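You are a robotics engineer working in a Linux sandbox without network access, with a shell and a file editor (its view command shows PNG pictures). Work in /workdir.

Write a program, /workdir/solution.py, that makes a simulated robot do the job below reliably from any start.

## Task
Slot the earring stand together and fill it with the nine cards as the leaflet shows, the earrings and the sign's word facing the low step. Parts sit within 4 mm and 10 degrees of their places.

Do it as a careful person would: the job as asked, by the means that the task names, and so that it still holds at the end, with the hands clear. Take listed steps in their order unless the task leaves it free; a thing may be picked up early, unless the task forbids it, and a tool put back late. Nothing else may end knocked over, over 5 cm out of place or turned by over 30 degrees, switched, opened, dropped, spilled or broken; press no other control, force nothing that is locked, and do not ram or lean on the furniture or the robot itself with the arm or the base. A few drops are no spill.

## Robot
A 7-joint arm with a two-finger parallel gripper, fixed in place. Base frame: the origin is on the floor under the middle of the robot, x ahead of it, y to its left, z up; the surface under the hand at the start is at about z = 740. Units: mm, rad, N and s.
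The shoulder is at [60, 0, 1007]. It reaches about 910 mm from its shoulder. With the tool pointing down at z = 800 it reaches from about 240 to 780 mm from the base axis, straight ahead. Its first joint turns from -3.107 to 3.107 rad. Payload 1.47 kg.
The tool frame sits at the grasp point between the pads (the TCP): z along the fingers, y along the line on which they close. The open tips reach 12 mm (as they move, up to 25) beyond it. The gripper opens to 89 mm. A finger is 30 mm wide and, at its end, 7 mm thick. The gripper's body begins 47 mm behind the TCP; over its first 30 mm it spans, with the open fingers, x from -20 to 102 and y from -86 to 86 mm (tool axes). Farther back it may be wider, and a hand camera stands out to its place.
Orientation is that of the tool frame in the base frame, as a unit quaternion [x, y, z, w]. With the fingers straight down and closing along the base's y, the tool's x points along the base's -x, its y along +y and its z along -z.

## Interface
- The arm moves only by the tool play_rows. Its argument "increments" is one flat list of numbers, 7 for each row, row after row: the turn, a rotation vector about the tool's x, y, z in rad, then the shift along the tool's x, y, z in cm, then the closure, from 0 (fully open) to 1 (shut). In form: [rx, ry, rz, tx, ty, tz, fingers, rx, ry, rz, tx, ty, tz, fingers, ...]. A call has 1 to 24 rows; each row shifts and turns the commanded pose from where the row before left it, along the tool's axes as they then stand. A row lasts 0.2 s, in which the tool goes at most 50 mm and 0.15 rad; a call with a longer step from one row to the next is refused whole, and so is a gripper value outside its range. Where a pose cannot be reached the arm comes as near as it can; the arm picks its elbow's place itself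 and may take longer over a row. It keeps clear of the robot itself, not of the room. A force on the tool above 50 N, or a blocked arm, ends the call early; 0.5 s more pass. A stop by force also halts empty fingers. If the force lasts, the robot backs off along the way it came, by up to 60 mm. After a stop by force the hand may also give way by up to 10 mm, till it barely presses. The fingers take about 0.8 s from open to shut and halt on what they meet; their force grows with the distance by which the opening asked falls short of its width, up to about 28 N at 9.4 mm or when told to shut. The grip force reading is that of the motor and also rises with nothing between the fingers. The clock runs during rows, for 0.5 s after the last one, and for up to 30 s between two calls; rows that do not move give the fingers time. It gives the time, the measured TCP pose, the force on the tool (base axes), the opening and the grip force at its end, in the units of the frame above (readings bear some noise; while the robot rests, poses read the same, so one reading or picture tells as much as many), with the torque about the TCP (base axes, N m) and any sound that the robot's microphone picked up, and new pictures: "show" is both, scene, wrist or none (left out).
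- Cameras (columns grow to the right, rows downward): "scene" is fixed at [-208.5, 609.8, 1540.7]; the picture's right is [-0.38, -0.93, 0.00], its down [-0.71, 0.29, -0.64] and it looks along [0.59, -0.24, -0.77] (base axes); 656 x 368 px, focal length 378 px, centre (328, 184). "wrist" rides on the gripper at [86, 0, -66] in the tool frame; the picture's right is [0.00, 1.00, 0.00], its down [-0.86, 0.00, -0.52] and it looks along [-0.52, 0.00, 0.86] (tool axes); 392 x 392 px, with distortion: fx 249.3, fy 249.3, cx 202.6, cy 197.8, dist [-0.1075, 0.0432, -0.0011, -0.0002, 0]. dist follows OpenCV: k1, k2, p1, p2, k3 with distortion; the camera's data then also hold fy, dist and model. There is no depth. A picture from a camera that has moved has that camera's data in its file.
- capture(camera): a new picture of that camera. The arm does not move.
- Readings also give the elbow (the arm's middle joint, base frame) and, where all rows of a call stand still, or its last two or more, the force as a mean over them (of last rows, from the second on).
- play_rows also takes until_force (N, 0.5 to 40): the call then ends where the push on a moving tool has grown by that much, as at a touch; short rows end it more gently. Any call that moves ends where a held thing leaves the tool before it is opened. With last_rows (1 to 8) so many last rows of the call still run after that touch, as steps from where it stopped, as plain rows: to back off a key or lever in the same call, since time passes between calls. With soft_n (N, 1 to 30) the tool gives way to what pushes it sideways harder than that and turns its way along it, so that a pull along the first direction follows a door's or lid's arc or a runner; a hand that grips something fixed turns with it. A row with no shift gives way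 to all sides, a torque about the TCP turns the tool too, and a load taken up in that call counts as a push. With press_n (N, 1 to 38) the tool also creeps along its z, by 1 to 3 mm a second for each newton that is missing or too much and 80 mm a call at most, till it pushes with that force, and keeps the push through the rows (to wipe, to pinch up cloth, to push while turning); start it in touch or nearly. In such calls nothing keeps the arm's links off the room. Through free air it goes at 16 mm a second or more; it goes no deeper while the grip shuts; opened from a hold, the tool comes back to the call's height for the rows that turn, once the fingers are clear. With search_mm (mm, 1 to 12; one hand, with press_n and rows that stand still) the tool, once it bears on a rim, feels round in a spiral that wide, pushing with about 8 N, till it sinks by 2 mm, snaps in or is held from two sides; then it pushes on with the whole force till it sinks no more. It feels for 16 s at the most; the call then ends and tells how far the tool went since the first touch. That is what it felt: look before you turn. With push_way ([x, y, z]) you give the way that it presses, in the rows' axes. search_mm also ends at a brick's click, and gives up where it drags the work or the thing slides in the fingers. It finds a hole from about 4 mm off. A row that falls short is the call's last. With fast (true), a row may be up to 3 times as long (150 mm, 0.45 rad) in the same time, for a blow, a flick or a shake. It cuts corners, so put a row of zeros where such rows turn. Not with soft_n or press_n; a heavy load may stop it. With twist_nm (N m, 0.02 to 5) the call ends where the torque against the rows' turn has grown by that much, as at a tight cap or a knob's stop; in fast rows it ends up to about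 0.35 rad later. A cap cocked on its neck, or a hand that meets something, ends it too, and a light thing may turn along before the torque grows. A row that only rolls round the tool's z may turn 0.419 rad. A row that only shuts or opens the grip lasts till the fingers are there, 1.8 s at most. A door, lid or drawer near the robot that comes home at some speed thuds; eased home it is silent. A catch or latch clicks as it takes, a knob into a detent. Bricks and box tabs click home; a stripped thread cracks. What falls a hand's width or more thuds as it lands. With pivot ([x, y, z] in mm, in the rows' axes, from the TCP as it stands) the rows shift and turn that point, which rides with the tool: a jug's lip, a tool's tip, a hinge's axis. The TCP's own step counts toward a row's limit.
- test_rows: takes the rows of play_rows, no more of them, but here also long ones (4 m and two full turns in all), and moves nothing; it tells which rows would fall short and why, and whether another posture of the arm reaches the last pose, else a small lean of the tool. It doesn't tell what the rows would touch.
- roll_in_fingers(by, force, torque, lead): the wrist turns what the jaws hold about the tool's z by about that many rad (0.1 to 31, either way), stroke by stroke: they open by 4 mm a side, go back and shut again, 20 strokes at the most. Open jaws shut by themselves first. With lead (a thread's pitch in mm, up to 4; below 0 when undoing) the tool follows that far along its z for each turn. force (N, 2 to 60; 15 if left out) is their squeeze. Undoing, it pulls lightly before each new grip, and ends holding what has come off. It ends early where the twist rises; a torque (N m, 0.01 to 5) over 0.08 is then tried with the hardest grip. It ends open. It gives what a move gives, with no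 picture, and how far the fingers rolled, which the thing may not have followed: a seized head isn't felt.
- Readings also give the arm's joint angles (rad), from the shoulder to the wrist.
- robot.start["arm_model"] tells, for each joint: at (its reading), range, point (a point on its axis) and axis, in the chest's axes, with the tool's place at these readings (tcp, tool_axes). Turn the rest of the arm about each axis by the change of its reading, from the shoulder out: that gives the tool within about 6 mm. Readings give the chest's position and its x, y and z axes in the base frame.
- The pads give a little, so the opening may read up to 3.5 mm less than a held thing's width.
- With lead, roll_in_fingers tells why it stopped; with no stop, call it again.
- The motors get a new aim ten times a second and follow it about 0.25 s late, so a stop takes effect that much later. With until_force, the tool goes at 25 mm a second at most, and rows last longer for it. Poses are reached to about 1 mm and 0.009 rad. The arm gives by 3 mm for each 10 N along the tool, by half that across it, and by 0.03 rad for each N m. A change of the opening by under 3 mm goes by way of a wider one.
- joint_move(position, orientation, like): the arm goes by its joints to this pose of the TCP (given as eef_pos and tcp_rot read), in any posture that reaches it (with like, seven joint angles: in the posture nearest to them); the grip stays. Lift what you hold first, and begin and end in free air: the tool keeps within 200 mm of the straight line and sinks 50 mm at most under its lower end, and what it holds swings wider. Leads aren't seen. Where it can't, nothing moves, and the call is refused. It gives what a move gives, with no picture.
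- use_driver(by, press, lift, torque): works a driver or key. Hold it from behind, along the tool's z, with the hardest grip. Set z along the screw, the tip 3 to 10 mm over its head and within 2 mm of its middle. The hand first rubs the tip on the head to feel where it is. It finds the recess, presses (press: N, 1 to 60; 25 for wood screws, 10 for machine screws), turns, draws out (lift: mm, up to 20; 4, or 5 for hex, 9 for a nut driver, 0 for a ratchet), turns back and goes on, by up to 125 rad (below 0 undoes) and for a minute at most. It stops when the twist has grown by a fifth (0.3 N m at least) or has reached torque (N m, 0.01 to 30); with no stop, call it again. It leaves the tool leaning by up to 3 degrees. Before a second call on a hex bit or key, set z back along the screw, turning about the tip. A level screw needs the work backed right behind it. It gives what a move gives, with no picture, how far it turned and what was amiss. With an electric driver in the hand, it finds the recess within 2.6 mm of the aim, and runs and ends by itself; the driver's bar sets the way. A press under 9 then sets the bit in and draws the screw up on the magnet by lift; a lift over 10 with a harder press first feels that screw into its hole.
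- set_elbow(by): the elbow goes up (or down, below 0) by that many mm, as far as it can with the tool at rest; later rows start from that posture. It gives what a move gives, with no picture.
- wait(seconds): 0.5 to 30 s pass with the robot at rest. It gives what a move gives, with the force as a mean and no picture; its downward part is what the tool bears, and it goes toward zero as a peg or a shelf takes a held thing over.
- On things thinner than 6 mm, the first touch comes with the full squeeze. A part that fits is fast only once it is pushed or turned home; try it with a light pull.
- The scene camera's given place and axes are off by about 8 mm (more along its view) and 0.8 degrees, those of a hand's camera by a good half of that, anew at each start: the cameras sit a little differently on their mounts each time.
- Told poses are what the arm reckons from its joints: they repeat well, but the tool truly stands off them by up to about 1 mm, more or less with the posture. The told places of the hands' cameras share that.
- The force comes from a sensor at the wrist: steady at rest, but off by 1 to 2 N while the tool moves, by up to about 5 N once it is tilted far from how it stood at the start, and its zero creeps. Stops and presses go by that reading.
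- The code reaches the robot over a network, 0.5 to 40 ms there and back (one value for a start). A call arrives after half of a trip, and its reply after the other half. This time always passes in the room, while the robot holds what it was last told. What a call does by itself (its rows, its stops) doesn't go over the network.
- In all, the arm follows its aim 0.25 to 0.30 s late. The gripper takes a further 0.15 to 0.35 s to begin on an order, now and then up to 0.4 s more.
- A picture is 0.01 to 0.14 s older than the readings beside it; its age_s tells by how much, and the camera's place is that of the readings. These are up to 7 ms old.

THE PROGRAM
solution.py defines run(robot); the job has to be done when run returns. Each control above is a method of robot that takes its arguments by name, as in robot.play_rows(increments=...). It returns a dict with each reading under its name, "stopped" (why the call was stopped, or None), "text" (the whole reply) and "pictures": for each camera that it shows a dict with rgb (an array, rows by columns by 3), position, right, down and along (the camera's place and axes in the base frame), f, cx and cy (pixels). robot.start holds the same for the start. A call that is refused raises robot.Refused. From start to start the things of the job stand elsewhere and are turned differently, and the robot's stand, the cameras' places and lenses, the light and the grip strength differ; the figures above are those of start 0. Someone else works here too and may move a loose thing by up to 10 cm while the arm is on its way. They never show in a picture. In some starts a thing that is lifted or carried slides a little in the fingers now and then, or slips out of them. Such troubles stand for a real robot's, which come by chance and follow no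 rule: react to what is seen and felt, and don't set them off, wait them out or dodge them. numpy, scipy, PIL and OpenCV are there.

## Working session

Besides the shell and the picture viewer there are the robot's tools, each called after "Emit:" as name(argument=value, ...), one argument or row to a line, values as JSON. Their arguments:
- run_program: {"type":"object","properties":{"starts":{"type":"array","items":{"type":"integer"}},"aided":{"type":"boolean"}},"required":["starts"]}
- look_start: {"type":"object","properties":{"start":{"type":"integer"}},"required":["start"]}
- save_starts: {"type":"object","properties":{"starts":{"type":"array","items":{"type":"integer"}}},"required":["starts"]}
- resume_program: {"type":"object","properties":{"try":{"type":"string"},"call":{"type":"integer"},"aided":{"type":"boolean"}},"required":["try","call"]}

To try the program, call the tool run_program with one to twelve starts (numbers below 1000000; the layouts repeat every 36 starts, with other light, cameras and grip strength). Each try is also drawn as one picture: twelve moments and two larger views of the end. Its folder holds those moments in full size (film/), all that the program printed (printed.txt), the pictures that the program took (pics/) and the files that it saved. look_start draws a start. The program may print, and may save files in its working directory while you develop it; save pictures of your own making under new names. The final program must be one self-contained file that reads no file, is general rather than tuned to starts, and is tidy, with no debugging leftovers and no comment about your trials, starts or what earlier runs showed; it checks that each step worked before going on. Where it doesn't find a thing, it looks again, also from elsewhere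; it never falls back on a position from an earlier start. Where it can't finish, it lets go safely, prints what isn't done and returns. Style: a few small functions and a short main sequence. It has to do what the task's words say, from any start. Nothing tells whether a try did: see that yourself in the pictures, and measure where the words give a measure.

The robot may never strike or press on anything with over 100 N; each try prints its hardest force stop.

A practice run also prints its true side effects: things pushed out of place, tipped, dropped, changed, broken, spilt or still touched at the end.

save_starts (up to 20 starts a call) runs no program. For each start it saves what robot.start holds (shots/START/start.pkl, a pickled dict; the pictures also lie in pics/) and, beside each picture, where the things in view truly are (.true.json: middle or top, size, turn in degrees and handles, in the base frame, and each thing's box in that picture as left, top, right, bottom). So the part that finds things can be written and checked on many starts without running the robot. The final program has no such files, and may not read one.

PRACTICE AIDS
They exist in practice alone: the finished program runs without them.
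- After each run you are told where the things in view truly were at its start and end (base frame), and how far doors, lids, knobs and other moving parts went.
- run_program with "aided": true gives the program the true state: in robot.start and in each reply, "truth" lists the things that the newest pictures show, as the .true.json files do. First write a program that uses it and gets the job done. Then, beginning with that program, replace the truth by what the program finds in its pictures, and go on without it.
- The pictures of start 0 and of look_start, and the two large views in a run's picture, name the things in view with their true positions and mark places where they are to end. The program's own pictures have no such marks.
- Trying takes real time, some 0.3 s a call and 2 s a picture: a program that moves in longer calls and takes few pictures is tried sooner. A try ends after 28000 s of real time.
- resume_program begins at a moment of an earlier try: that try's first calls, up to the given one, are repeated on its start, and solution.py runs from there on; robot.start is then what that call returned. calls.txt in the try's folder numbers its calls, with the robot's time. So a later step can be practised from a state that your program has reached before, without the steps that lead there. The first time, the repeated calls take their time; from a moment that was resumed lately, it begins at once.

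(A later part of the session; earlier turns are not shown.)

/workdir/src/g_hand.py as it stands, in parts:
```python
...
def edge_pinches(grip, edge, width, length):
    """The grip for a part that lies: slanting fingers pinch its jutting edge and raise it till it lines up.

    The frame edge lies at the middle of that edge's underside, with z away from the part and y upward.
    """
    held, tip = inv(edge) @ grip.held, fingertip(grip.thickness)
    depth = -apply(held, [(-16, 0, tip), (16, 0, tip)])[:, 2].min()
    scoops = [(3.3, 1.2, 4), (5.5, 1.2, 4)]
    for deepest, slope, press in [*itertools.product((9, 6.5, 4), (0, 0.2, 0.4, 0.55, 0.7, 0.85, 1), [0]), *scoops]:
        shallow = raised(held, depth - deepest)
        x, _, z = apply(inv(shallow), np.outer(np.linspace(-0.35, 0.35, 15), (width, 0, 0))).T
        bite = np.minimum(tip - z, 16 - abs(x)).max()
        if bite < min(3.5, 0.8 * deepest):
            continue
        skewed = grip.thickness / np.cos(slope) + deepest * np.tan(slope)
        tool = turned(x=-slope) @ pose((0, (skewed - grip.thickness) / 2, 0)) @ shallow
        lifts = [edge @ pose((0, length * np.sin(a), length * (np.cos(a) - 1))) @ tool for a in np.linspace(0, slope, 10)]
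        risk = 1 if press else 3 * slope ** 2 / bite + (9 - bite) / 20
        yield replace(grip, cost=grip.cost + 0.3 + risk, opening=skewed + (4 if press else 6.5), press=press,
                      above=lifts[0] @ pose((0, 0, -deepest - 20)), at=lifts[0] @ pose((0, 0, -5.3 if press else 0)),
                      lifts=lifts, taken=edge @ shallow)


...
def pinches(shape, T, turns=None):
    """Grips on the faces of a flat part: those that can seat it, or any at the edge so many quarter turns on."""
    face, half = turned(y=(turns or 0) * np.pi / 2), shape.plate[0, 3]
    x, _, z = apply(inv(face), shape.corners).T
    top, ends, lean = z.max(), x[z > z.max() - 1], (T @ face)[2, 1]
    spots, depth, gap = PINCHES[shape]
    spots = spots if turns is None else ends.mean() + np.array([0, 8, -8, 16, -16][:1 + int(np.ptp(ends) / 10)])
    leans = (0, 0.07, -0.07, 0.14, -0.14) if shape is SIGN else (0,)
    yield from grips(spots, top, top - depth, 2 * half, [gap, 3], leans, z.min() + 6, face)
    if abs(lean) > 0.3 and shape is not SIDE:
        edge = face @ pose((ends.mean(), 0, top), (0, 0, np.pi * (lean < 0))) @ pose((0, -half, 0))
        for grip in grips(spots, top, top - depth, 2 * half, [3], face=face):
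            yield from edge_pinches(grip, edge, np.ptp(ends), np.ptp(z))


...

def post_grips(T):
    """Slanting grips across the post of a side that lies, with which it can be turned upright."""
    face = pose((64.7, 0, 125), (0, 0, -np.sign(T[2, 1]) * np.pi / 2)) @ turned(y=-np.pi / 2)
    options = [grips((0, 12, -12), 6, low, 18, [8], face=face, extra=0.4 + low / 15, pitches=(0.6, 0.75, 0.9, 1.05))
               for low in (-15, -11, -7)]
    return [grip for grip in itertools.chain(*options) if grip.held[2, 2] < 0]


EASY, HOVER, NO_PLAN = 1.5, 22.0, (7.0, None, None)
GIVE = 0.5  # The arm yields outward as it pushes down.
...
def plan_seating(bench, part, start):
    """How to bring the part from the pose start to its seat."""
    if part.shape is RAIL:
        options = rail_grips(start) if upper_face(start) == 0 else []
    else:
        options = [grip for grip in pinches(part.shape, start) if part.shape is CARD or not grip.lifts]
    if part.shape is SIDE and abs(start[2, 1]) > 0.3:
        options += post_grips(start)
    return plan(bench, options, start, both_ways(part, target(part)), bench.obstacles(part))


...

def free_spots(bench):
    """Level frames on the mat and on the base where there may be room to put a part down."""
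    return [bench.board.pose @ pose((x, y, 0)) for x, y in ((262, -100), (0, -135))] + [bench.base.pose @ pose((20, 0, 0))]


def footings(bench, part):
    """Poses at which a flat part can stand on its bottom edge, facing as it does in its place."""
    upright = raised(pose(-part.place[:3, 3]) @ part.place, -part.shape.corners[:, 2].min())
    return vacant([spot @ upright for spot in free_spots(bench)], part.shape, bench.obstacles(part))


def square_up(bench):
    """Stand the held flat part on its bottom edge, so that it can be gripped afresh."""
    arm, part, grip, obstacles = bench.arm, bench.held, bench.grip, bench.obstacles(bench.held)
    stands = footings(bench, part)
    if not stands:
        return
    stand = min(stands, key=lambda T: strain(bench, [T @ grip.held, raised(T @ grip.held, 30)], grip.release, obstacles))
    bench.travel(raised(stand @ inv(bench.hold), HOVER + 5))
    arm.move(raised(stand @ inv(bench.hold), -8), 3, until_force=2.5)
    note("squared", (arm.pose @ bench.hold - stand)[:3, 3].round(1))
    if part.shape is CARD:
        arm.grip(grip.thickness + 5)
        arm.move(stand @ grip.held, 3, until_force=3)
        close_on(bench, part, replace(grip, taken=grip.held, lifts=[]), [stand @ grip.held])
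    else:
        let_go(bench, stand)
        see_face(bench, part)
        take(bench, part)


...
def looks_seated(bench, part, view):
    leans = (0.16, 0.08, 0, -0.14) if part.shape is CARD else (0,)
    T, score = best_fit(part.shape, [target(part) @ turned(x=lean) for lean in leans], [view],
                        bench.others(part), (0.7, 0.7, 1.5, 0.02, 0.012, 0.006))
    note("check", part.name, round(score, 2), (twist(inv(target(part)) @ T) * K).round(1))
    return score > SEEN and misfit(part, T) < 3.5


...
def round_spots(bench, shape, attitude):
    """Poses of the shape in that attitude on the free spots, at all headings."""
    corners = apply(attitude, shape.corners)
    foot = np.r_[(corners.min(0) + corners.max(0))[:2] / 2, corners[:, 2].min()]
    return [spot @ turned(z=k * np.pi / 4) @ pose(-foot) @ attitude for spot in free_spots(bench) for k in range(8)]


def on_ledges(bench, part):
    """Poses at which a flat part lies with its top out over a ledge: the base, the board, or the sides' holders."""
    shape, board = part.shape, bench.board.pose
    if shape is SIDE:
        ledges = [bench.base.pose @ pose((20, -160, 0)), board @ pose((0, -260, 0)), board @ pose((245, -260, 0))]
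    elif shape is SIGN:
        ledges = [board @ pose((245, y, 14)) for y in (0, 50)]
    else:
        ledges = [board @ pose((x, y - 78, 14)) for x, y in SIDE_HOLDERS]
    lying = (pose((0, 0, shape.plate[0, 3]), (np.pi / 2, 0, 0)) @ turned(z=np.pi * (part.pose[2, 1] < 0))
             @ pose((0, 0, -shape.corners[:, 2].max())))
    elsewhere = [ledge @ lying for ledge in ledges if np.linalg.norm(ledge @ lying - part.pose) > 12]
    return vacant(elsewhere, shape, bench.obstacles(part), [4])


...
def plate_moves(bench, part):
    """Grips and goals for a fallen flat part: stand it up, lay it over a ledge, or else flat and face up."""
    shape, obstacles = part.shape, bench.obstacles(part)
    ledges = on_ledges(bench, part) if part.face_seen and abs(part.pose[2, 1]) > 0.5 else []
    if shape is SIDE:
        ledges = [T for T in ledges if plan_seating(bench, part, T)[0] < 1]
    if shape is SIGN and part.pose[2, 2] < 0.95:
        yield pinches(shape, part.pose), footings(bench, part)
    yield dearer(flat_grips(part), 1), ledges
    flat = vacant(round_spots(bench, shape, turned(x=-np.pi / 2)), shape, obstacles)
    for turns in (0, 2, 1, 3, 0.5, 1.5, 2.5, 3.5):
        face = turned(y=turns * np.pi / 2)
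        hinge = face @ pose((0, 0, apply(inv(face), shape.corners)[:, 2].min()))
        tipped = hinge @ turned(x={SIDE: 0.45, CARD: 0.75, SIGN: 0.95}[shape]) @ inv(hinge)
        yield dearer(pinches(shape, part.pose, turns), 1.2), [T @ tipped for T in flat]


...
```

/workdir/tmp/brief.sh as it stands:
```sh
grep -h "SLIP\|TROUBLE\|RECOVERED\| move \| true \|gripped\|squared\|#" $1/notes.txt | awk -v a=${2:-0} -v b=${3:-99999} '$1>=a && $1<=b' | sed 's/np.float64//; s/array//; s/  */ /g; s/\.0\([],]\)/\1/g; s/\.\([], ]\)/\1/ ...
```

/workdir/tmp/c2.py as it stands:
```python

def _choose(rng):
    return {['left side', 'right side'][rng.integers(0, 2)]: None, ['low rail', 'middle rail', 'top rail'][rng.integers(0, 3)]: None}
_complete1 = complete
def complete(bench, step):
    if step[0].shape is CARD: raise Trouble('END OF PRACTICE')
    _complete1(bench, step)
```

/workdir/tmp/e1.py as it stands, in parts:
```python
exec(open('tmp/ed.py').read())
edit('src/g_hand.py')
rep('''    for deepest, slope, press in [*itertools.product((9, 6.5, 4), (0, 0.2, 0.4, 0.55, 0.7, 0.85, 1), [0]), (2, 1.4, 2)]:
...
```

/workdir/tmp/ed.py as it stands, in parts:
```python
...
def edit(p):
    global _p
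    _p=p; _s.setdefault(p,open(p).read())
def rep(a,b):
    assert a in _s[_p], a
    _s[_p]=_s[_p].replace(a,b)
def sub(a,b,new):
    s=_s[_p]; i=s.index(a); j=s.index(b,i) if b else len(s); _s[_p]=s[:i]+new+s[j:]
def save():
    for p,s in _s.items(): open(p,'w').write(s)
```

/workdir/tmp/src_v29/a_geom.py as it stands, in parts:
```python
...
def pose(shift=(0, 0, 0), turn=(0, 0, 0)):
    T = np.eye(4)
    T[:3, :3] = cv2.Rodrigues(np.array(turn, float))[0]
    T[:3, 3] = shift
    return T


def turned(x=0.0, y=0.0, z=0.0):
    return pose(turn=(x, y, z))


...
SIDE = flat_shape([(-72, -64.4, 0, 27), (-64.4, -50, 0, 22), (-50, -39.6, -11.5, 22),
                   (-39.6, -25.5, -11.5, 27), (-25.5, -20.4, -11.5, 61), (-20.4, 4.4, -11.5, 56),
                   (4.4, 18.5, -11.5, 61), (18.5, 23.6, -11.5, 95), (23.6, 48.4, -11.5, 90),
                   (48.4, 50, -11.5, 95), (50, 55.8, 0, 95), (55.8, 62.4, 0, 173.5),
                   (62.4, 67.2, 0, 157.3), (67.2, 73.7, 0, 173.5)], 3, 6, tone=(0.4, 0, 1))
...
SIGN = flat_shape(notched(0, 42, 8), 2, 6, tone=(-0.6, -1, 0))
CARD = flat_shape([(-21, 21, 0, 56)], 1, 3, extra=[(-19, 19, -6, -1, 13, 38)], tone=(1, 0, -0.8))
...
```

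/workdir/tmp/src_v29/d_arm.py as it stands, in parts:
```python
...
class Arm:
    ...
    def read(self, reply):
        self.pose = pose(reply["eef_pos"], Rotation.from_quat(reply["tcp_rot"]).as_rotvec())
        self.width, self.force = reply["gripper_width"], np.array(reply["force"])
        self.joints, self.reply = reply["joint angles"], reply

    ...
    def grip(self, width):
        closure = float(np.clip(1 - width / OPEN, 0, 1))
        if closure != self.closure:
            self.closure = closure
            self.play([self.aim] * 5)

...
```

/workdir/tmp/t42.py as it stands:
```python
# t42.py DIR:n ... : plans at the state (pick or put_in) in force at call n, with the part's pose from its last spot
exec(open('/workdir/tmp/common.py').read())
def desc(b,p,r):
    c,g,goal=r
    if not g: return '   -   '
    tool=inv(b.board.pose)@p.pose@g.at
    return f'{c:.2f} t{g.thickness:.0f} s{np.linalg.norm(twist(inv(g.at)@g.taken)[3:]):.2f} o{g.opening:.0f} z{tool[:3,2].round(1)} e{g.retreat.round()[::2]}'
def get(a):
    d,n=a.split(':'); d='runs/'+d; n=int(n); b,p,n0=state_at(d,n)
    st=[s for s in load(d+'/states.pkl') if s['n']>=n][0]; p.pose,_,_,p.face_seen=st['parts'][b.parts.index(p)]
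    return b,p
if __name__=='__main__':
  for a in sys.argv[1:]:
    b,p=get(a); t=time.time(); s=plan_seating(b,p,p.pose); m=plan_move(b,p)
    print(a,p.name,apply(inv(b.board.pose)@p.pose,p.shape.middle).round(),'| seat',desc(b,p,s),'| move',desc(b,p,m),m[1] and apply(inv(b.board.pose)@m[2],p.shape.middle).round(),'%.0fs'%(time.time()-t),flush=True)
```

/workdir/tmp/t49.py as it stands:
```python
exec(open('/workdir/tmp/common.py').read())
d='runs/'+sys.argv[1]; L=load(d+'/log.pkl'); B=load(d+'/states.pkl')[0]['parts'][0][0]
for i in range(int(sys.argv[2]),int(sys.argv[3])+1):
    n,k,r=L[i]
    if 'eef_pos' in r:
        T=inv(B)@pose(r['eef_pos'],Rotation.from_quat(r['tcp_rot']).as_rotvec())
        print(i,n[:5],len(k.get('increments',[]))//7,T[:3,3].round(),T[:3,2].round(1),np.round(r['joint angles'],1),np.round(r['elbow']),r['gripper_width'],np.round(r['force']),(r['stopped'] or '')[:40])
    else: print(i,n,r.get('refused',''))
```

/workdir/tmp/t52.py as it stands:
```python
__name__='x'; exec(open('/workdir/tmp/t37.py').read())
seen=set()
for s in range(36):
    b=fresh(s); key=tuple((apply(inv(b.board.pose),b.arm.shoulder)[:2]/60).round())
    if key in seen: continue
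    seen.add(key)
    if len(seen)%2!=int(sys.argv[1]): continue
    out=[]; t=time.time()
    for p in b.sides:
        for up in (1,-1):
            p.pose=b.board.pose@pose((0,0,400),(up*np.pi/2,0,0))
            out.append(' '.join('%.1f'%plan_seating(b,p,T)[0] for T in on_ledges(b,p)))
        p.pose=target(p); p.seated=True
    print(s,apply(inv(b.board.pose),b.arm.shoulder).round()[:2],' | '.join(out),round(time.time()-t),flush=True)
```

```bash
cd /workdir && OMP_NUM_THREADS=1 python tmp/t49.py 041_start152 75 86 | cut -c1-150;  OMP_NUM_THREADS=1 python tmp/t49.py 041_start157 70 78| cut -c1-150; OMP_NUM_THREADS=1 python tmp/t49.py 041_start151 83 88| cut -c1-150
```

```text
75 play_ 2 [ -45. -123.   73.] [ 0.   0.6 -0.8] [-0.5 -0.3  1.6  2.6 -1.1 -0.1  1.6] [  -6.   93. 1282.] 33.6 [ 0.  0. -0.] 
76 play_ 11 [ -44. -124.   36.] [ 0.   0.6 -0.8] [-0.6 -0.6  1.8  2.6 -1.  -0.3  1.6] [ -53.  146. 1241.] 33.6 [ 0.  0. -0.] 
77 play_ 5 [ -44. -124.   36.] [ 0.   0.6 -0.8] [-0.6 -0.6  1.8  2.6 -1.  -0.3  1.6] [ -52.  146. 1241.] 18.1 [ 0.  0. -0.] 
78 play_ 6 [ -44. -123.   56.] [ 0.   0.6 -0.8] [-0.6 -0.5  1.7  2.6 -1.1 -0.2  1.6] [ -28.  118. 1266.] 18.1 [ 0. -0. -1.] 
79 play_ 9 [ -45. -123.  266.] [ 0.   0.6 -0.8] [ 0.9 -0.5  0.4  2.5 -0.2  0.6  0.7] [ -11.  -60. 1290.] 18.1 [-0. -0. -1.] 
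80 joint 0 [ -44. -124.  266.] [ 0.   0.6 -0.8] [ 1.4 -0.4 -0.1  2.5 -0.6  0.6  0.9] [  52.  -77. 1295.] 18.1 [-0. -0. -1.] 
81 play_ 23 [ -64. -120.  166.] [ 0.  -0.8 -0.6] [ 1.3  0.8 -0.3  1.1  0.4  2.2  0.2] [ 150.  234. 1168.] 18.1 [ 0.  0. -1.] 
82 play_ 10 [ -63. -121.  149.] [ 0.  -0.8 -0.6] [ 1.3  0.8 -0.3  1.1  0.4  2.1  0.2] [ 150.  236. 1164.] 18.1 [-0.  0. -1.] 
83 play_ 5 [ -63. -121.  150.] [-0.  -0.8 -0.6] [ 1.3  0.8 -0.3  1.1  0.4  2.1  0.2] [ 151.  236. 1164.] 34.0 [-0.  1.  0.] 
84 play_ 6 [-59. -83. 149.] [-0.  -0.8 -0.6] [ 1.2  1.1 -0.2  0.8  0.4  2.3  0.3] [ 182.  252. 1107.] 34.0 [-0.  0. -1.] 
85 play_ 5 [-59. -83. 149.] [-0.  -0.8 -0.6] [ 1.2  1.1 -0.2  0.8  0.4  2.3  0.3] [ 182.  253. 1107.] 88.8 [-0.  0. -1.] 
86 play_ 19 [ -14. -134.  260.] [-0.   0.1 -1. ] [ 1.5 -0.3 -0.3  2.2 -0.1  1.1  0.5] [  70.  -35. 1302.] 88.8 [ 0.  0. -0.] 
70 play_ 10 [30. 91. 63.] [ 0.3  0.  -1. ] [ 1.1  1.   0.1  0.9 -0.3  1.3  2. ] [ 186.  250. 1108.] 33.8 [-0.  0. -0.] 
71 play_ 5 [30. 91. 63.] [ 0.3  0.  -1. ] [ 1.1  1.   0.1  0.9 -0.3  1.3  2. ] [ 186.  250. 1108.] 17.9 [-0.  0. -0.] 
72 play_ 7 [36. 91. 82.] [ 0.3  0.  -1. ] [ 1.1  1.   0.1  0.9 -0.3  1.4  2. ] [ 187.  246. 1117.] 17.9 [-0.  0. -1.] 
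73 play_ 21 [ 34.  64. 183.] [-0.8 -0.  -0.6] [0.4 0.8 0.5 1.4 0.7 1.1 1.3] [ 267.  114. 1188.] 17.9 [ 0. -2. -0.] 
74 play_ 10 [ 34.  65. 168.] [-0.8 -0.  -0.6] [0.4 0.8 0.5 1.4 0.7 1.1 1.2] [ 271.  116. 1182.] 17.9 [ 0. -1.  1.] stopped in row 10: the force on the
75 play_ 5 [ 35.  65. 169.] [-0.8 -0.  -0.6] [0.4 0.8 0.5 1.4 0.7 1.1 1.2] [ 270.  116. 1183.] 33.8 [ 1. -2.  2.] 
76 play_ 7 [ 81.  64. 168.] [-0.8 -0.  -0.6] [0.3 0.8 0.5 1.4 0.7 1.2 1.2] [ 280.  103. 1180.] 33.8 [ 0. -2.  0.] 
77 play_ 5 [ 82.  64. 168.] [-0.8 -0.  -0.6] [0.3 0.8 0.5 1.4 0.7 1.2 1.2] [ 280.  103. 1180.] 88.5 [ 0. -2.  1.] 
78 play_ 24 [ 31.  23. 278.] [-0.  -0.1 -1. ] [ 0.8  0.6  0.4  1.  -0.2  1.6  0.7] [ 192.  168. 1214.] 88.5 [0. 0. 0.] 
83 play_ 7 [ 50. 131.  74.] [ 0.3 -0.1 -0.9] [ 1.   1.  -0.1  1.  -0.2  1.3  2. ] [ 206.  226. 1134.] 18.0 [ 0.  0. -1.] 
84 play_ 23 [ 34.  63. 183.] [-0.8 -0.  -0.6] [0.4 0.6 0.3 1.6 0.8 1.3 1.1] [ 246.   87. 1223.] 18.0 [-0.  0. -1.] 
85 play_ 10 [ 34.  64. 167.] [-0.8 -0.  -0.6] [0.4 0.6 0.3 1.6 0.8 1.3 1. ] [ 250.   89. 1218.] 18.0 [ 0.  1. -0.] stopped in row 10: the force on the
86 play_ 5 [ 34.  64. 167.] [-0.8 -0.  -0.6] [0.4 0.6 0.3 1.6 0.8 1.3 1. ] [ 250.   89. 1218.] 34.0 [-0.  0. -0.] 
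87 play_ 7 [ 80.  63. 168.] [-0.8 -0.  -0.6] [0.3 0.6 0.2 1.5 0.8 1.4 1. ] [ 263.   79. 1210.] 34.0 [-0.  0. -0.] 
88 play_ 5 [ 80.  63. 168.] [-0.8 -0.  -0.6] [0.3 0.6 0.2 1.5 0.8 1.4 1. ] [ 263.   79. 1210.] 88.8 [ 0.  0. -0.] 
```

```bash
cd /workdir && python - <<'E'
exec(open('tmp/ed.py').read())
edit('src/g_hand.py')
rep("""if part.shape is CARD or not grip.lifts]
    if part.shape is SIDE and abs(start[2, 1]) > 0.3:
        options += post_grips(start)
""","""if part.shape is not SIGN or not grip.lifts]
""")
sub("def post_grips(T):","EASY, HOVER","")
rep("    if abs(lean) > 0.3 and shape is not SIDE:","    if abs(lean) > 0.3:")
rep("""    if part.shape is CARD:
        arm.grip(grip.thickness + 5)""","""    if part.shape is CARD or grip.lifts:
        arm.grip(grip.thickness + 5)""")
sub("def free_spots(bench):","def footings",'''def free_spots(bench, shape):
    """Level frames on the mat and on the base where there may be room to put a part down."""
    on_mat = [(245, -70)] if shape is SIDE else [(262, -100), (0, -135)]
    return [bench.board.pose @ pose((x, y, 0)) for x, y in on_mat] + [bench.base.pose @ pose((20, 0, 0))]


''')
rep("for spot in free_spots(bench)], part.shape","for spot in free_spots(bench, part.shape)], part.shape")
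rep("for spot in free_spots(bench) for k","for spot in free_spots(bench, shape) for k")
rep("ledges = [bench.base.pose @ pose((20, -160, 0)), board @ pose((0, -260, 0)), board @ pose((245, -260, 0))]",
    "ledges = [bench.base.pose @ turned(z=turn) @ pose((0, -out, 0)) for turn, out in ((0, 110), (0.8, 140), (1.57, 140), (-0.8, 140))]")
rep("if plan_seating(bench, part, T)[0] < 1]","if plan_seating(bench, part, T)[0] < 2]")
save()
E
OMP_NUM_THREADS=1 python tmp/t52.py 0 > tmp/a.txt & OMP_NUM_THREADS=1 python tmp/t52.py 1; wait; cat tmp/a.txt;  OMP_NUM_THREADS=1 python tmp/t42.py 041_start150:69 041_start151:76 041_start152:49 041_start152:70 041_start152:92 041_start153:67 041_start155:49 041_start156:65 041_start157:65 041_start157:87
```

```text
0 [  97. -572.] 0.7 0.7 0.9 1.9 | 0.8 0.8 7.0 7.0 | 0.7 0.7 0.6 1.4 | 0.7 0.8 7.0 2
3 [ 147. -523.] 0.8 0.7 0.9 7.0 | 0.7 0.8 7.0 7.0 | 0.8 0.7 0.6 7.0 | 0.7 0.8 7.0 2
11 [  47. -573.] 0.7 0.7 0.9 0.9 | 0.8 0.8 7.0 7.0 | 0.7 0.7 0.6 0.9 | 0.7 0.8 7.0 2
19 [  47. -472.] 1.4 0.7 0.9 1.2 | 1.0 1.0 7.0 7.0 | 1.4 0.7 0.6 1.2 | 1.0 1.0 7.0 2
22 [  97. -473.] 1.4 0.7 0.9 2.1 | 0.8 1.1 7.0 7.0 | 1.4 0.7 0.6 2.1 | 0.7 1.1 7.0 2
2 [ 205. -505.] 0.7 0.7 0.9 1.0 | 0.7 0.8 0.9 7.0 | 0.7 0.7 0.6 7.0 | 0.7 0.8 7.0 2
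10 [ 197. -573.] 1.0 0.9 0.9 1.5 | 1.0 1.0 1.3 7.0 | 0.7 0.7 0.6 7.0 | 0.7 0.7 7.0 2
12 [  48. -523.] 0.8 0.7 0.9 1.0 | 0.8 0.8 7.0 7.0 | 0.8 0.7 0.6 1.0 | 0.7 0.8 7.0 2
21 [ 198. -522.] 0.7 0.7 0.9 1.0 | 0.7 0.8 1.0 7.0 | 0.7 0.7 0.6 7.0 | 0.7 0.8 7.0 2
041_start150:69 right side [104.  66.  25.] | seat    -    | move 1.86 t6 s0.85 o26 z[-0.3  0.5 -0.8] e[-66.  -0.] [45.  3. 46.] 3s
041_start151:76 right side [100.  71.  24.] | seat    -    | move 1.45 t18 s0.00 o34 z[-0.1 -0.  -1. ] e[0. 0.] [ 13. -34.  21.] 1s
041_start152:49 left side [68. 66. 21.] | seat 0.79 t6 s1.00 o32 z[ 0.5  0.  -0.8] e[ 0. 66.] | move 1.10 t72 s0.00 o86 z[-0. -0. -1.] e[0. 0.] [-16.  -2.  20.] 1s
041_start152:70 left side [  6. -51.  21.] | seat 0.69 t6 s0.85 o26 z[ 0.   0.7 -0.8] e[ 0. 66.] | move 1.06 t72 s0.00 o86 z[ 0. -0. -1.] e[0. 0.] [-16.  -2.  20.] 1s
041_start152:92 left side [-13. -67.  26.] | seat 0.75 t6 s1.00 o32 z[-0.  -0.3 -1. ] e[ 0. 66.] | move 1.78 t6 s0.70 o22 z[-0.6 -0.3 -0.8] e[-46.  46.] [-1. 21. 59.] 4s
041_start153:67 right side [106.  52.  23.] | seat 1.62 t6 s1.20 o35 z[ 0.1  0.2 -1. ] e[ 0. 66.] | move 1.94 t6 s1.00 o32 z[ 0.1  0.4 -0.9] e[-46.  46.] [-0. 20. 59.] 4s
041_start155:49 left side [82. 85. 19.] | seat    -    | move 1.31 t72 s0.00 o86 z[-0. -0. -1.] e[0. 0.] [-16.  -3.  21.] 1s
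041_start156:65 right side [156.  55.  14.] | seat    -    | move 1.12 t72 s0.00 o86 z[ 0.1  0.  -1. ] e[0. 0.] [ 12. -35.  20.] 1s
041_start157:65 right side [95. 42. 26.] | seat 1.36 t6 s1.20 o35 z[ 0.1  0.  -1. ] e[ 0. 66.] | move 1.44 t18 s0.00 o34 z[-0.2  0.  -1. ] e[0. 0.] [ 13. -34.  21.] 0s
041_start157:87 right side [96. 18. 21.] | seat 1.35 t6 s1.20 o29 z[-0.4 -0.  -0.9] e[ 0. 66.] | move 1.12 t72 s0.00 o86 z[ 0.  0. -1.] e[0. 0.] [15. -3. 21.] 1s
```

```bash
cd /workdir && python - <<'E'
exec(open('tmp/ed.py').read())
edit('src/g_hand.py')
rep("risk = 1 if press else","risk = max(grip.thickness / 4, 1) if press else")
rep("""    for turns in (0, 2, 1, 3, 0.5, 1.5, 2.5, 3.5):
""","""    lean, risk = {SIDE: (0.45, 2.4), CARD: (0.75, 1.2), SIGN: (0.95, 1.2)}[shape]
    for turns in (0, 2, 1, 3, 0.5, 1.5, 2.5, 3.5):
""")
rep("turned(x={SIDE: 0.45, CARD: 0.75, SIGN: 0.95}[shape])","turned(x=lean)")
rep("part.pose, turns), 1.2)","part.pose, turns), risk)")
save()
E
sed 's/is CARD: raise/is RAIL: raise/' tmp/c2.py > tmp/c3.py; cat src/*.py tmp/dbg.py tmp/slip.py tmp/c3.py > solution.py
```

```text
(no output)
```

Emit:
run_program(
  starts=[150,152,153,155,156,157],
  aided=true,
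)

```text
start 150: the program ran to its end; ended at 386 s after 141 calls; force stops 0; side effects: none; picture: runs/042_start150/film.png
truly, at the start (base frame, mm): stepped side middle [575.0, 370.0, 847.0], turned -45.0 degrees; stepped side middle [639.0, 306.0, 847.0], turned -45.0 degrees; slotted rail middle [434.0, 154.0, 749.0], turned 134.0 degrees; red disc earring card middle [148.0, 579.0, 786.0], turned -45.0 degrees; teal disc earring card middle [231.0, 574.0, 786.0], turned -45.0 degrees; yellow disc earring card middle [65.0, 584.0, 786.0], turned -45.0 degrees; slotted rail middle [519.0, 189.0, 761.0], turned 138.0 degrees; teal drop earring card middle [143.0, 662.0, 786.0], turned -45.0 degrees; yellow drop earring card middle [153.0, 496.0, 786.0], turned -45.0 degrees; red drop earring card middle [192.0, 535.0, 786.0], turned -45.0 degrees; slotted rail middle [596.0, 334.0, 761.0], turned 40.0 degrees; yellow bar earring card middle [109.0, 540.0, 786.0], turned -45.0 degrees; red bar earring card middle [104.0, 623.0, 786.0], turned -45.0 degrees; teal bar earring card middle [187.0, 618.0, 786.0], turned -45.0 degrees; earrings sign middle [272.0, 689.0, 773.0], turned -45.0 degrees; earring stand board middle [378.0, 456.0, 753.0], turned -45.0 degrees
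truly, at the end (base frame, mm): stepped side middle [335.0, 534.0, 851.0], turned -45.0 degrees; stepped side middle [456.0, 414.0, 851.0], turned -45.0 degrees; slotted rail middle [434.0, 154.0, 749.0], turned 134.0 degrees; red disc earring card middle [147.0, 578.0, 785.0], turned -45.0 degrees; teal disc earring card middle [230.0, 574.0, 785.0], turned -45.0 degrees; yellow disc earring card middle [64.0, 583.0, 785.0], turned -45.0 degrees; slotted rail middle [519.0, 189.0, 761.0], turned 138.0 degrees; teal drop earring card middle [142.0, 661.0, 785.0], turned -45.0 degrees; yellow drop earring card middle [152.0, 495.0, 785.0], turned -45.0 degrees; red drop earring card middle [191.0, 534.0, 785.0], turned -45.0 degrees; slotted rail middle [596.0, 334.0, 761.0], turned 40.0 degrees; yellow bar earring card middle [108.0, 539.0, 785.0], turned -45.0 degrees; red bar earring card middle [103.0, 622.0, 785.0], turned -45.0 degrees; teal bar earring card middle [186.0, 617.0, 785.0], turned -45.0 degrees; earrings sign middle [272.0, 689.0, 773.0], turned -45.0 degrees; earring stand base middle [396.0, 474.0, 761.0], turned -45.0 degrees
left side: it slipped out
left side: the fingers missed it
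END OF PRACTICE
Not done: low rail, middle rail, top rail, yellow disc, teal disc, red disc, red drop, yellow drop, teal drop, teal bar, red bar, yellow bar, sign

start 152: the program ran to its end; ended at 1408 s after 539 calls; force stops 1, the hardest at 50 N; side effects: none; picture: runs/042_start152/film.png
truly, at the start (base frame, mm): stepped side middle [504.0, 370.0, 847.0], turned -45.0 degrees; stepped side middle [568.0, 306.0, 847.0], turned -45.0 degrees; slotted rail middle [385.0, 187.0, 761.0], turned -45.0 degrees; red disc earring card middle [77.0, 579.0, 786.0], turned -45.0 degrees; teal disc earring card middle [160.0, 574.0, 786.0], turned -45.0 degrees; yellow disc earring card middle [-5.0, 584.0, 786.0], turned -45.0 degrees; slotted rail middle [424.0, 226.0, 761.0], turned -45.0 degrees; teal drop earring card middle [72.0, 662.0, 786.0], turned -45.0 degrees; yellow drop earring card middle [82.0, 496.0, 786.0], turned -45.0 degrees; red drop earring card middle [121.0, 535.0, 786.0], turned -45.0 degrees; slotted rail middle [462.0, 264.0, 761.0], turned -45.0 degrees; yellow bar earring card middle [38.0, 540.0, 786.0], turned -45.0 degrees; red bar earring card middle [33.0, 623.0, 786.0], turned -45.0 degrees; teal bar earring card middle [116.0, 618.0, 786.0], turned -45.0 degrees; earrings sign middle [202.0, 689.0, 773.0], turned -45.0 degrees; earring stand board middle [308.0, 456.0, 753.0], turned -45.0 degrees
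truly, at the end (base frame, mm): stepped side middle [333.0, 499.0, 773.0], turned 8.0 degrees; stepped side middle [332.0, 478.0, 778.0], turned 83.0 degrees; slotted rail middle [385.0, 188.0, 761.0], turned -45.0 degrees; red disc earring card middle [76.0, 579.0, 785.0], turned -45.0 degrees; teal disc earring card middle [159.0, 574.0, 785.0], turned -45.0 degrees; yellow disc earring card middle [-7.0, 584.0, 785.0], turned -45.0 degrees; slotted rail middle [423.0, 226.0, 761.0], turned -45.0 degrees; teal drop earring card middle [71.0, 661.0, 785.0], turned -45.0 degrees; yellow drop earring card middle [81.0, 496.0, 785.0], turned -45.0 degrees; red drop earring card middle [120.0, 535.0, 785.0], turned -45.0 degrees; slotted rail middle [462.0, 264.0, 761.0], turned -45.0 degrees; yellow bar earring card middle [37.0, 540.0, 785.0], turned -45.0 degrees; red bar earring card middle [32.0, 622.0, 785.0], turned -45.0 degrees; teal bar earring card middle [115.0, 617.0, 785.0], turned -45.0 degrees; earrings sign middle [201.0, 690.0, 773.0], turned -45.0 degrees; earring stand base middle [327.0, 476.0, 761.0], turned -45.0 degrees
left side: it slipped out
left side: the fingers missed it
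left side: the fingers missed it
right side: it has been moved
right side: the fingers missed it
right side: the fingers missed it
left side: the fingers missed it
left side: the fingers missed it
left side: the fingers missed it
right side: the fingers missed it
right side: the fingers missed it
right side: the fingers missed it
left side: CAP
right side: the fingers missed it
right side: CAP
left side: CAP
right side: CAP
The work can't go on.
Not done: left side, right side, low rail, middle rail, top rail, yellow disc, teal disc, red disc, red drop, yellow drop, teal drop, teal bar, red bar, yellow bar, sign

start 153: the program ran to its end; ended at 854 s after 302 calls; force stops 0; side effects: none; picture: runs/042_start153/film.png
truly, at the start (base frame, mm): stepped side middle [610.0, 405.0, 847.0], turned -45.0 degrees; stepped side middle [674.0, 342.0, 847.0], turned -45.0 degrees; slotted rail middle [491.0, 223.0, 761.0], turned -45.0 degrees; red disc earring card middle [183.0, 615.0, 786.0], turned -45.0 degrees; teal disc earring card middle [266.0, 610.0, 786.0], turned -45.0 degrees; yellow disc earring card middle [101.0, 620.0, 786.0], turned -45.0 degrees; slotted rail middle [595.0, 205.0, 761.0], turned 131.0 degrees; teal drop earring card middle [178.0, 697.0, 786.0], turned -45.0 degrees; yellow drop earring card middle [188.0, 532.0, 786.0], turned -45.0 degrees; red drop earring card middle [227.0, 571.0, 786.0], turned -45.0 degrees; slotted rail middle [680.0, 392.0, 761.0], turned 43.0 degrees; yellow bar earring card middle [144.0, 576.0, 786.0], turned -45.0 degrees; red bar earring card middle [139.0, 658.0, 786.0], turned -45.0 degrees; teal bar earring card middle [222.0, 653.0, 786.0], turned -45.0 degrees; earrings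 sign middle [308.0, 725.0, 773.0], turned -45.0 degrees
truly, at the end (base frame, mm): stepped side middle [484.0, 476.0, 773.0], turned -3.0 degrees; stepped side middle [494.0, 451.0, 851.0], turned -47.0 degrees; slotted rail middle [491.0, 223.0, 761.0], turned -45.0 degrees; red disc earring card middle [183.0, 614.0, 785.0], turned -45.0 degrees; teal disc earring card middle [265.0, 609.0, 785.0], turned -45.0 degrees; yellow disc earring card middle [100.0, 619.0, 785.0], turned -45.0 degrees; slotted rail middle [595.0, 205.0, 761.0], turned 131.0 degrees; teal drop earring card middle [177.0, 696.0, 785.0], turned -45.0 degrees; yellow drop earring card middle [187.0, 531.0, 785.0], turned -45.0 degrees; red drop earring card middle [226.0, 570.0, 785.0], turned -45.0 degrees; slotted rail middle [680.0, 392.0, 761.0], turned 43.0 degrees; yellow bar earring card middle [143.0, 575.0, 785.0], turned -45.0 degrees; red bar earring card middle [138.0, 658.0, 785.0], turned -45.0 degrees; teal bar earring card middle [221.0, 653.0, 785.0], turned -45.0 degrees; earrings sign middle [308.0, 725.0, 773.0], turned -45.0 degrees; earring stand base middle [435.0, 513.0, 761.0], turned -47.0 degrees
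left side: it slipped out
left side: the fingers missed it
left side: the fingers missed it
left side: the fingers missed it
left side: the fingers missed it
left side: the arm was stopped on its way
left side: the fingers missed it
left side: the fingers missed it
left side: CAP
left side: CAP
The work can't go on.
Not done: left side, low rail, middle rail, top rail, yellow disc, teal disc, red disc, red drop, yellow drop, teal drop, teal bar, red bar, yellow bar, sign

start 155: the program ran to its end; ended at 1484 s after 544 calls; force stops 0; side effects: none; picture: runs/042_start155/film.png
truly, at the start (base frame, mm): stepped side middle [610.0, 334.0, 847.0], turned -45.0 degrees; stepped side middle [674.0, 271.0, 847.0], turned -45.0 degrees; slotted rail middle [537.0, 114.0, 761.0], turned 141.0 degrees; red disc earring card middle [183.0, 544.0, 786.0], turned -45.0 degrees; teal disc earring card middle [266.0, 539.0, 786.0], turned -45.0 degrees; yellow disc earring card middle [101.0, 549.0, 786.0], turned -45.0 degrees; slotted rail middle [530.0, 190.0, 761.0], turned -45.0 degrees; teal drop earring card middle [178.0, 626.0, 786.0], turned -45.0 degrees; yellow drop earring card middle [188.0, 461.0, 786.0], turned -45.0 degrees; red drop earring card middle [227.0, 500.0, 786.0], turned -45.0 degrees; slotted rail middle [568.0, 228.0, 761.0], turned -45.0 degrees; yellow bar earring card middle [144.0, 505.0, 786.0], turned -45.0 degrees; red bar earring card middle [139.0, 588.0, 786.0], turned -45.0 degrees; teal bar earring card middle [222.0, 583.0, 786.0], turned -45.0 degrees; earrings sign middle [308.0, 654.0, 773.0], turned -45.0 degrees; earring stand board middle [414.0, 421.0, 753.0], turned -45.0 degrees
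truly, at the end (base frame, mm): stepped side middle [441.0, 473.0, 773.0], turned 13.0 degrees; stepped side middle [448.0, 439.0, 778.0], turned 89.0 degrees; slotted rail middle [537.0, 114.0, 761.0], turned 141.0 degrees; red disc earring card middle [182.0, 543.0, 785.0], turned -45.0 degrees; teal disc earring card middle [265.0, 538.0, 785.0], turned -45.0 degrees; yellow disc earring card middle [100.0, 548.0, 785.0], turned -45.0 degrees; slotted rail middle [530.0, 190.0, 761.0], turned -45.0 degrees; teal drop earring card middle [177.0, 626.0, 785.0], turned -45.0 degrees; yellow drop earring card middle [187.0, 460.0, 785.0], turned -45.0 degrees; red drop earring card middle [226.0, 499.0, 785.0], turned -45.0 degrees; slotted rail middle [568.0, 228.0, 761.0], turned -45.0 degrees; yellow bar earring card middle [143.0, 504.0, 785.0], turned -45.0 degrees; red bar earring card middle [138.0, 587.0, 785.0], turned -45.0 degrees; teal bar earring card middle [221.0, 582.0, 785.0], turned -45.0 degrees; earrings sign middle [308.0, 654.0, 773.0], turned -45.0 degrees
left side: it slipped out
left side: the fingers missed it
left side: the fingers missed it
right side: it has been moved
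right side: the fingers missed it
right side: the fingers missed it
left side: the fingers missed it
left side: the fingers missed it
left side: the fingers missed it
right side: the fingers missed it
right side: the fingers missed it
right side: the fingers missed it
left side: the fingers missed it
left side: CAP
right side: the fingers missed it
right side: CAP
left side: CAP
right side: CAP
The work can't go on.
Not done: left side, right side, low rail, middle rail, top rail, yellow disc, teal disc, red disc, red drop, yellow drop, teal drop, teal bar, red bar, yellow bar, sign

start 156: the program ran to its end; ended at 828 s after 297 calls; force stops 0; side effects: none; picture: runs/042_start156/film.png
truly, at the start (base frame, mm): stepped side middle [575.0, 299.0, 847.0], turned -45.0 degrees; stepped side middle [639.0, 235.0, 847.0], turned -45.0 degrees; slotted rail middle [456.0, 117.0, 761.0], turned -45.0 degrees; red disc earring card middle [148.0, 509.0, 786.0], turned -45.0 degrees; teal disc earring card middle [231.0, 504.0, 786.0], turned -45.0 degrees; yellow disc earring card middle [65.0, 514.0, 786.0], turned -45.0 degrees; slotted rail middle [494.0, 155.0, 761.0], turned -45.0 degrees; teal drop earring card middle [143.0, 591.0, 786.0], turned -45.0 degrees; yellow drop earring card middle [153.0, 426.0, 786.0], turned -45.0 degrees; red drop earring card middle [192.0, 465.0, 786.0], turned -45.0 degrees; slotted rail middle [532.0, 193.0, 761.0], turned -45.0 degrees; yellow bar earring card middle [109.0, 470.0, 786.0], turned -45.0 degrees; red bar earring card middle [104.0, 552.0, 786.0], turned -45.0 degrees; teal bar earring card middle [187.0, 547.0, 786.0], turned -45.0 degrees; earrings sign middle [272.0, 619.0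, 773.0], turned -45.0 degrees; earring stand base middle [396.0, 403.0, 761.0], turned -45.0 degrees
truly, at the end (base frame, mm): stepped side middle [331.0, 469.0, 851.0], turned -45.0 degrees; stepped side middle [479.0, 457.0, 773.0], turned 48.0 degrees; slotted rail middle [456.0, 117.0, 761.0], turned -45.0 degrees; red disc earring card middle [147.0, 508.0, 785.0], turned -45.0 degrees; teal disc earring card middle [230.0, 503.0, 785.0], turned -45.0 degrees; slotted rail middle [494.0, 155.0, 761.0], turned -45.0 degrees; yellow drop earring card middle [152.0, 425.0, 785.0], turned -45.0 degrees; red drop earring card middle [191.0, 464.0, 785.0], turned -45.0 degrees; slotted rail middle [532.0, 193.0, 761.0], turned -45.0 degrees; teal bar earring card middle [186.0, 547.0, 785.0], turned -45.0 degrees; earrings sign middle [272.0, 619.0, 773.0], turned -45.0 degrees; earring stand base middle [396.0, 403.0, 761.0], turned -45.0 degrees; earring stand board middle [378.0, 385.0, 753.0], turned -45.0 degrees
right side: it slipped out
right side: the fingers missed it
right side: the fingers missed it
right side: the fingers missed it
right side: the fingers missed it
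right side: the fingers missed it
right side: the fingers missed it
right side: CAP
right side: CAP
The work can't go on.
Not done: right side, low rail, middle rail, top rail, yellow disc, teal disc, red disc, red drop, yellow drop, teal drop, teal bar, red bar, yellow bar, sign

start 157: the program ran to its end; ended at 250 s after 94 calls; force stops 0; side effects: none; picture: runs/042_start157/film.png
truly, at the start (base frame, mm): stepped side middle [504.0, 441.0, 847.0], turned -45.0 degrees; stepped side middle [568.0, 377.0, 847.0], turned -45.0 degrees; slotted rail middle [354.0, 272.0, 761.0], turned 147.0 degrees; red disc earring card middle [77.0, 650.0, 786.0], turned -45.0 degrees; teal disc earring card middle [160.0, 645.0, 786.0], turned -45.0 degrees; yellow disc earring card middle [-5.0, 655.0, 786.0], turned -45.0 degrees; slotted rail middle [424.0, 296.0, 761.0], turned -45.0 degrees; teal drop earring card middle [72.0, 733.0, 786.0], turned -45.0 degrees; yellow drop earring card middle [82.0, 567.0, 786.0], turned -45.0 degrees; red drop earring card middle [121.0, 606.0, 786.0], turned -45.0 degrees; slotted rail middle [682.0, 358.0, 752.0], turned 43.0 degrees; yellow bar earring card middle [38.0, 611.0, 786.0], turned -45.0 degrees; red bar earring card middle [33.0, 694.0, 786.0], turned -45.0 degrees; teal bar earring card middle [116.0, 689.0, 786.0], turned -45.0 degrees; earrings sign middle [202.0, 760.0, 773.0], turned -45.0 degrees; earring stand board middle [308.0, 527.0, 753.0], turned -45.0 degrees
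truly, at the end (base frame, mm): stepped side middle [265.0, 605.0, 851.0], turned -45.0 degrees; stepped side middle [385.0, 485.0, 851.0], turned -45.0 degrees; slotted rail middle [354.0, 272.0, 761.0], turned 147.0 degrees; red disc earring card middle [76.0, 649.0, 785.0], turned -45.0 degrees; teal disc earring card middle [159.0, 644.0, 785.0], turned -45.0 degrees; yellow disc earring card middle [-6.0, 654.0, 785.0], turned -45.0 degrees; slotted rail middle [424.0, 296.0, 761.0], turned -45.0 degrees; teal drop earring card middle [71.0, 732.0, 785.0], turned -45.0 degrees; yellow drop earring card middle [81.0, 566.0, 785.0], turned -45.0 degrees; red drop earring card middle [120.0, 605.0, 785.0], turned -45.0 degrees; slotted rail middle [682.0, 358.0, 752.0], turned 43.0 degrees; yellow bar earring card middle [37.0, 610.0, 785.0], turned -45.0 degrees; red bar earring card middle [32.0, 693.0, 785.0], turned -45.0 degrees; teal bar earring card middle [115.0, 688.0, 785.0], turned -45.0 degrees; earrings sign middle [202.0, 760.0, 773.0], turned -45.0 degrees; earring stand base middle [325.0, 544.0, 761.0], turned -45.0 degrees
right side: it slipped out
END OF PRACTICE
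Not done: low rail, middle rail, top rail, yellow disc, teal disc, red disc, red drop, yellow drop, teal drop, teal bar, red bar, yellow bar, sign
```

```bash
cd /workdir; sh tmp/brief.sh runs/042_start152 | head -32; grep -n "force" runs/042_start152/notes.txt | grep -v "force on the tool has\|has grown" | head -5 | cut -c1-160; echo; sh tmp/brief.sh runs/042_start157; sh tmp/brief.sh runs/042_start150; grep -h " shut " runs/042_start156/notes.txt | head -8
```

```text
32 SLIP left side 5 19 0.0
32 TROUBLE it slipped out
49 true left side [([44, 75, 21], 92), ([289, 51, 94], 0)] seen (([45, 76, 22]), 92, (-0.94))
49 move left side 1.11 72.5 0 [ -1 64 21 -0 127 -127]
56 gripped left side 72.0 1.11 1
70 true left side [([-1, -18, 20], 90), ([289, 51, 94], 0)] seen (([ 1, -16, 21]), 90, (-1.0))
78 # play_rows 199.9 ['stops so far: 1, the hardest at 50 N', 'stopped in row 5: the force on the tool passed 
79 # play_rows 208.1 ['stops so far: 1, the hardest at 50 N']
79 gripped left side 0.0 0.67 11
80 # play_rows 210.1 ['stops so far: 1, the hardest at 50 N']
81 # play_rows 212.7 ['stops so far: 1, the hardest at 50 N']
81 TROUBLE the fingers missed it
82 # play_rows 214.4 ['stops so far: 1, the hardest at 50 N']
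83 # play_rows 216.8 ['stops so far: 1, the hardest at 50 N']
84 # play_rows 217.8 ['stops so far: 1, the hardest at 50 N']
85 # joint_move 221.8 ['stops so far: 1, the hardest at 50 N']
86 # play_rows 226.5 ['stops so far: 1, the hardest at 50 N']
88 # play_rows 231.0 ['stops so far: 1, the hardest at 50 N']
90 # play_rows 236.1 ['stops so far: 1, the hardest at 50 N']
92 # play_rows 239.8 ['stops so far: 1, the hardest at 50 N']
94 # play_rows 245.3 ['stops so far: 1, the hardest at 50 N']
95 # play_rows 246.1 ['stops so far: 1, the hardest at 50 N']
97 # play_rows 250.3 ['stops so far: 1, the hardest at 50 N']
98 true left side [([-23, 17, 20], 90), ([289, 51, 94], 0)] seen (([-22, 19, 21]), 90, (-1.0))
98 move left side 1.04 72.5 0 [ 0 64 20 -0 -127 127]
99 # play_rows 262.7 ['stops so far: 1, the hardest at 50 N']
100 # play_rows 268.1 ['stops so far: 1, the hardest at 50 N']
102 # play_rows 269.2 ['stops so far: 1, the hardest at 50 N']
103 # play_rows 271.5 ['stops so far: 1, the hardest at 50 N']
104 # play_rows 273.7 ['stops so far: 1, the hardest at 50 N']
104 gripped left side 72.0 1.04 1
105 # play_rows 275.5 ['stops so far: 1, the hardest at 50 N']
27:78    # play_rows 199.9 ['stops so far: 1, the hardest at 50 N', 'stopped in row 5: the force on the tool passed its limit at 50 N (the readings are from aft

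48 SLIP right side 1 16 0.0
48 TROUBLE it slipped out
65 true right side [([-85, 1, 98], 0), ([318, 52, 98], 18)] seen None
76 true right side [([-85, 1, 98], 0), ([318, 52, 98], 18)] seen (([318, 50, 98]), 18, (0.3))
93 RECOVERED right side 53
93 TROUBLE END OF PRACTICE
32 SLIP left side 4 19 0.0
32 TROUBLE it slipped out
49 true left side [([61, 65, 26], 90), ([293, 53, 94], 0)] seen (([59, 64, 26]), 90, (-0.94))
49 move left side 1.11 72.5 0 [ 0 63 20 -0 -127 127]
56 gripped left side 72.1 1.11 1
71 true left side [([-1, -19, 20], 90), ([293, 53, 94], 0)] seen (([ -2, -19, 21]), 90, (-1.0))
78 # play_rows 211.7 ['stopped in row 5: the held thing left the tool
79 gripped left side 0.0 0.67 11
81 TROUBLE the fingers missed it
97 true left side [([-4, 5, 20], 90), ([293, 53, 94], 0)] seen (([-7, 3, 21]), 90, (-1.0))
106 gripped left side 5.9 0.58 11
110 squared [-0.1 -0.5 6.9]
123 RECOVERED left side 99
140 TROUBLE END OF PRACTICE
29 shut 6.0 [ 0.2 -0.1 -0.3]
45 shut 6.0 [ 0.2 -0.3  0.1]
94 shut 72.0 [-0.2  0.   0.1]
118 shut 0.0 [-0.3  0.  -0.4]
147 shut 0.0 [0. 0. 0.]
175 shut 10.4 [-0.3 -1.2  2.2]
206 shut 0.0 [-0.7 -0.3  1. ]
234 shut 72.0 [-0.2  0.5  0.5]
```

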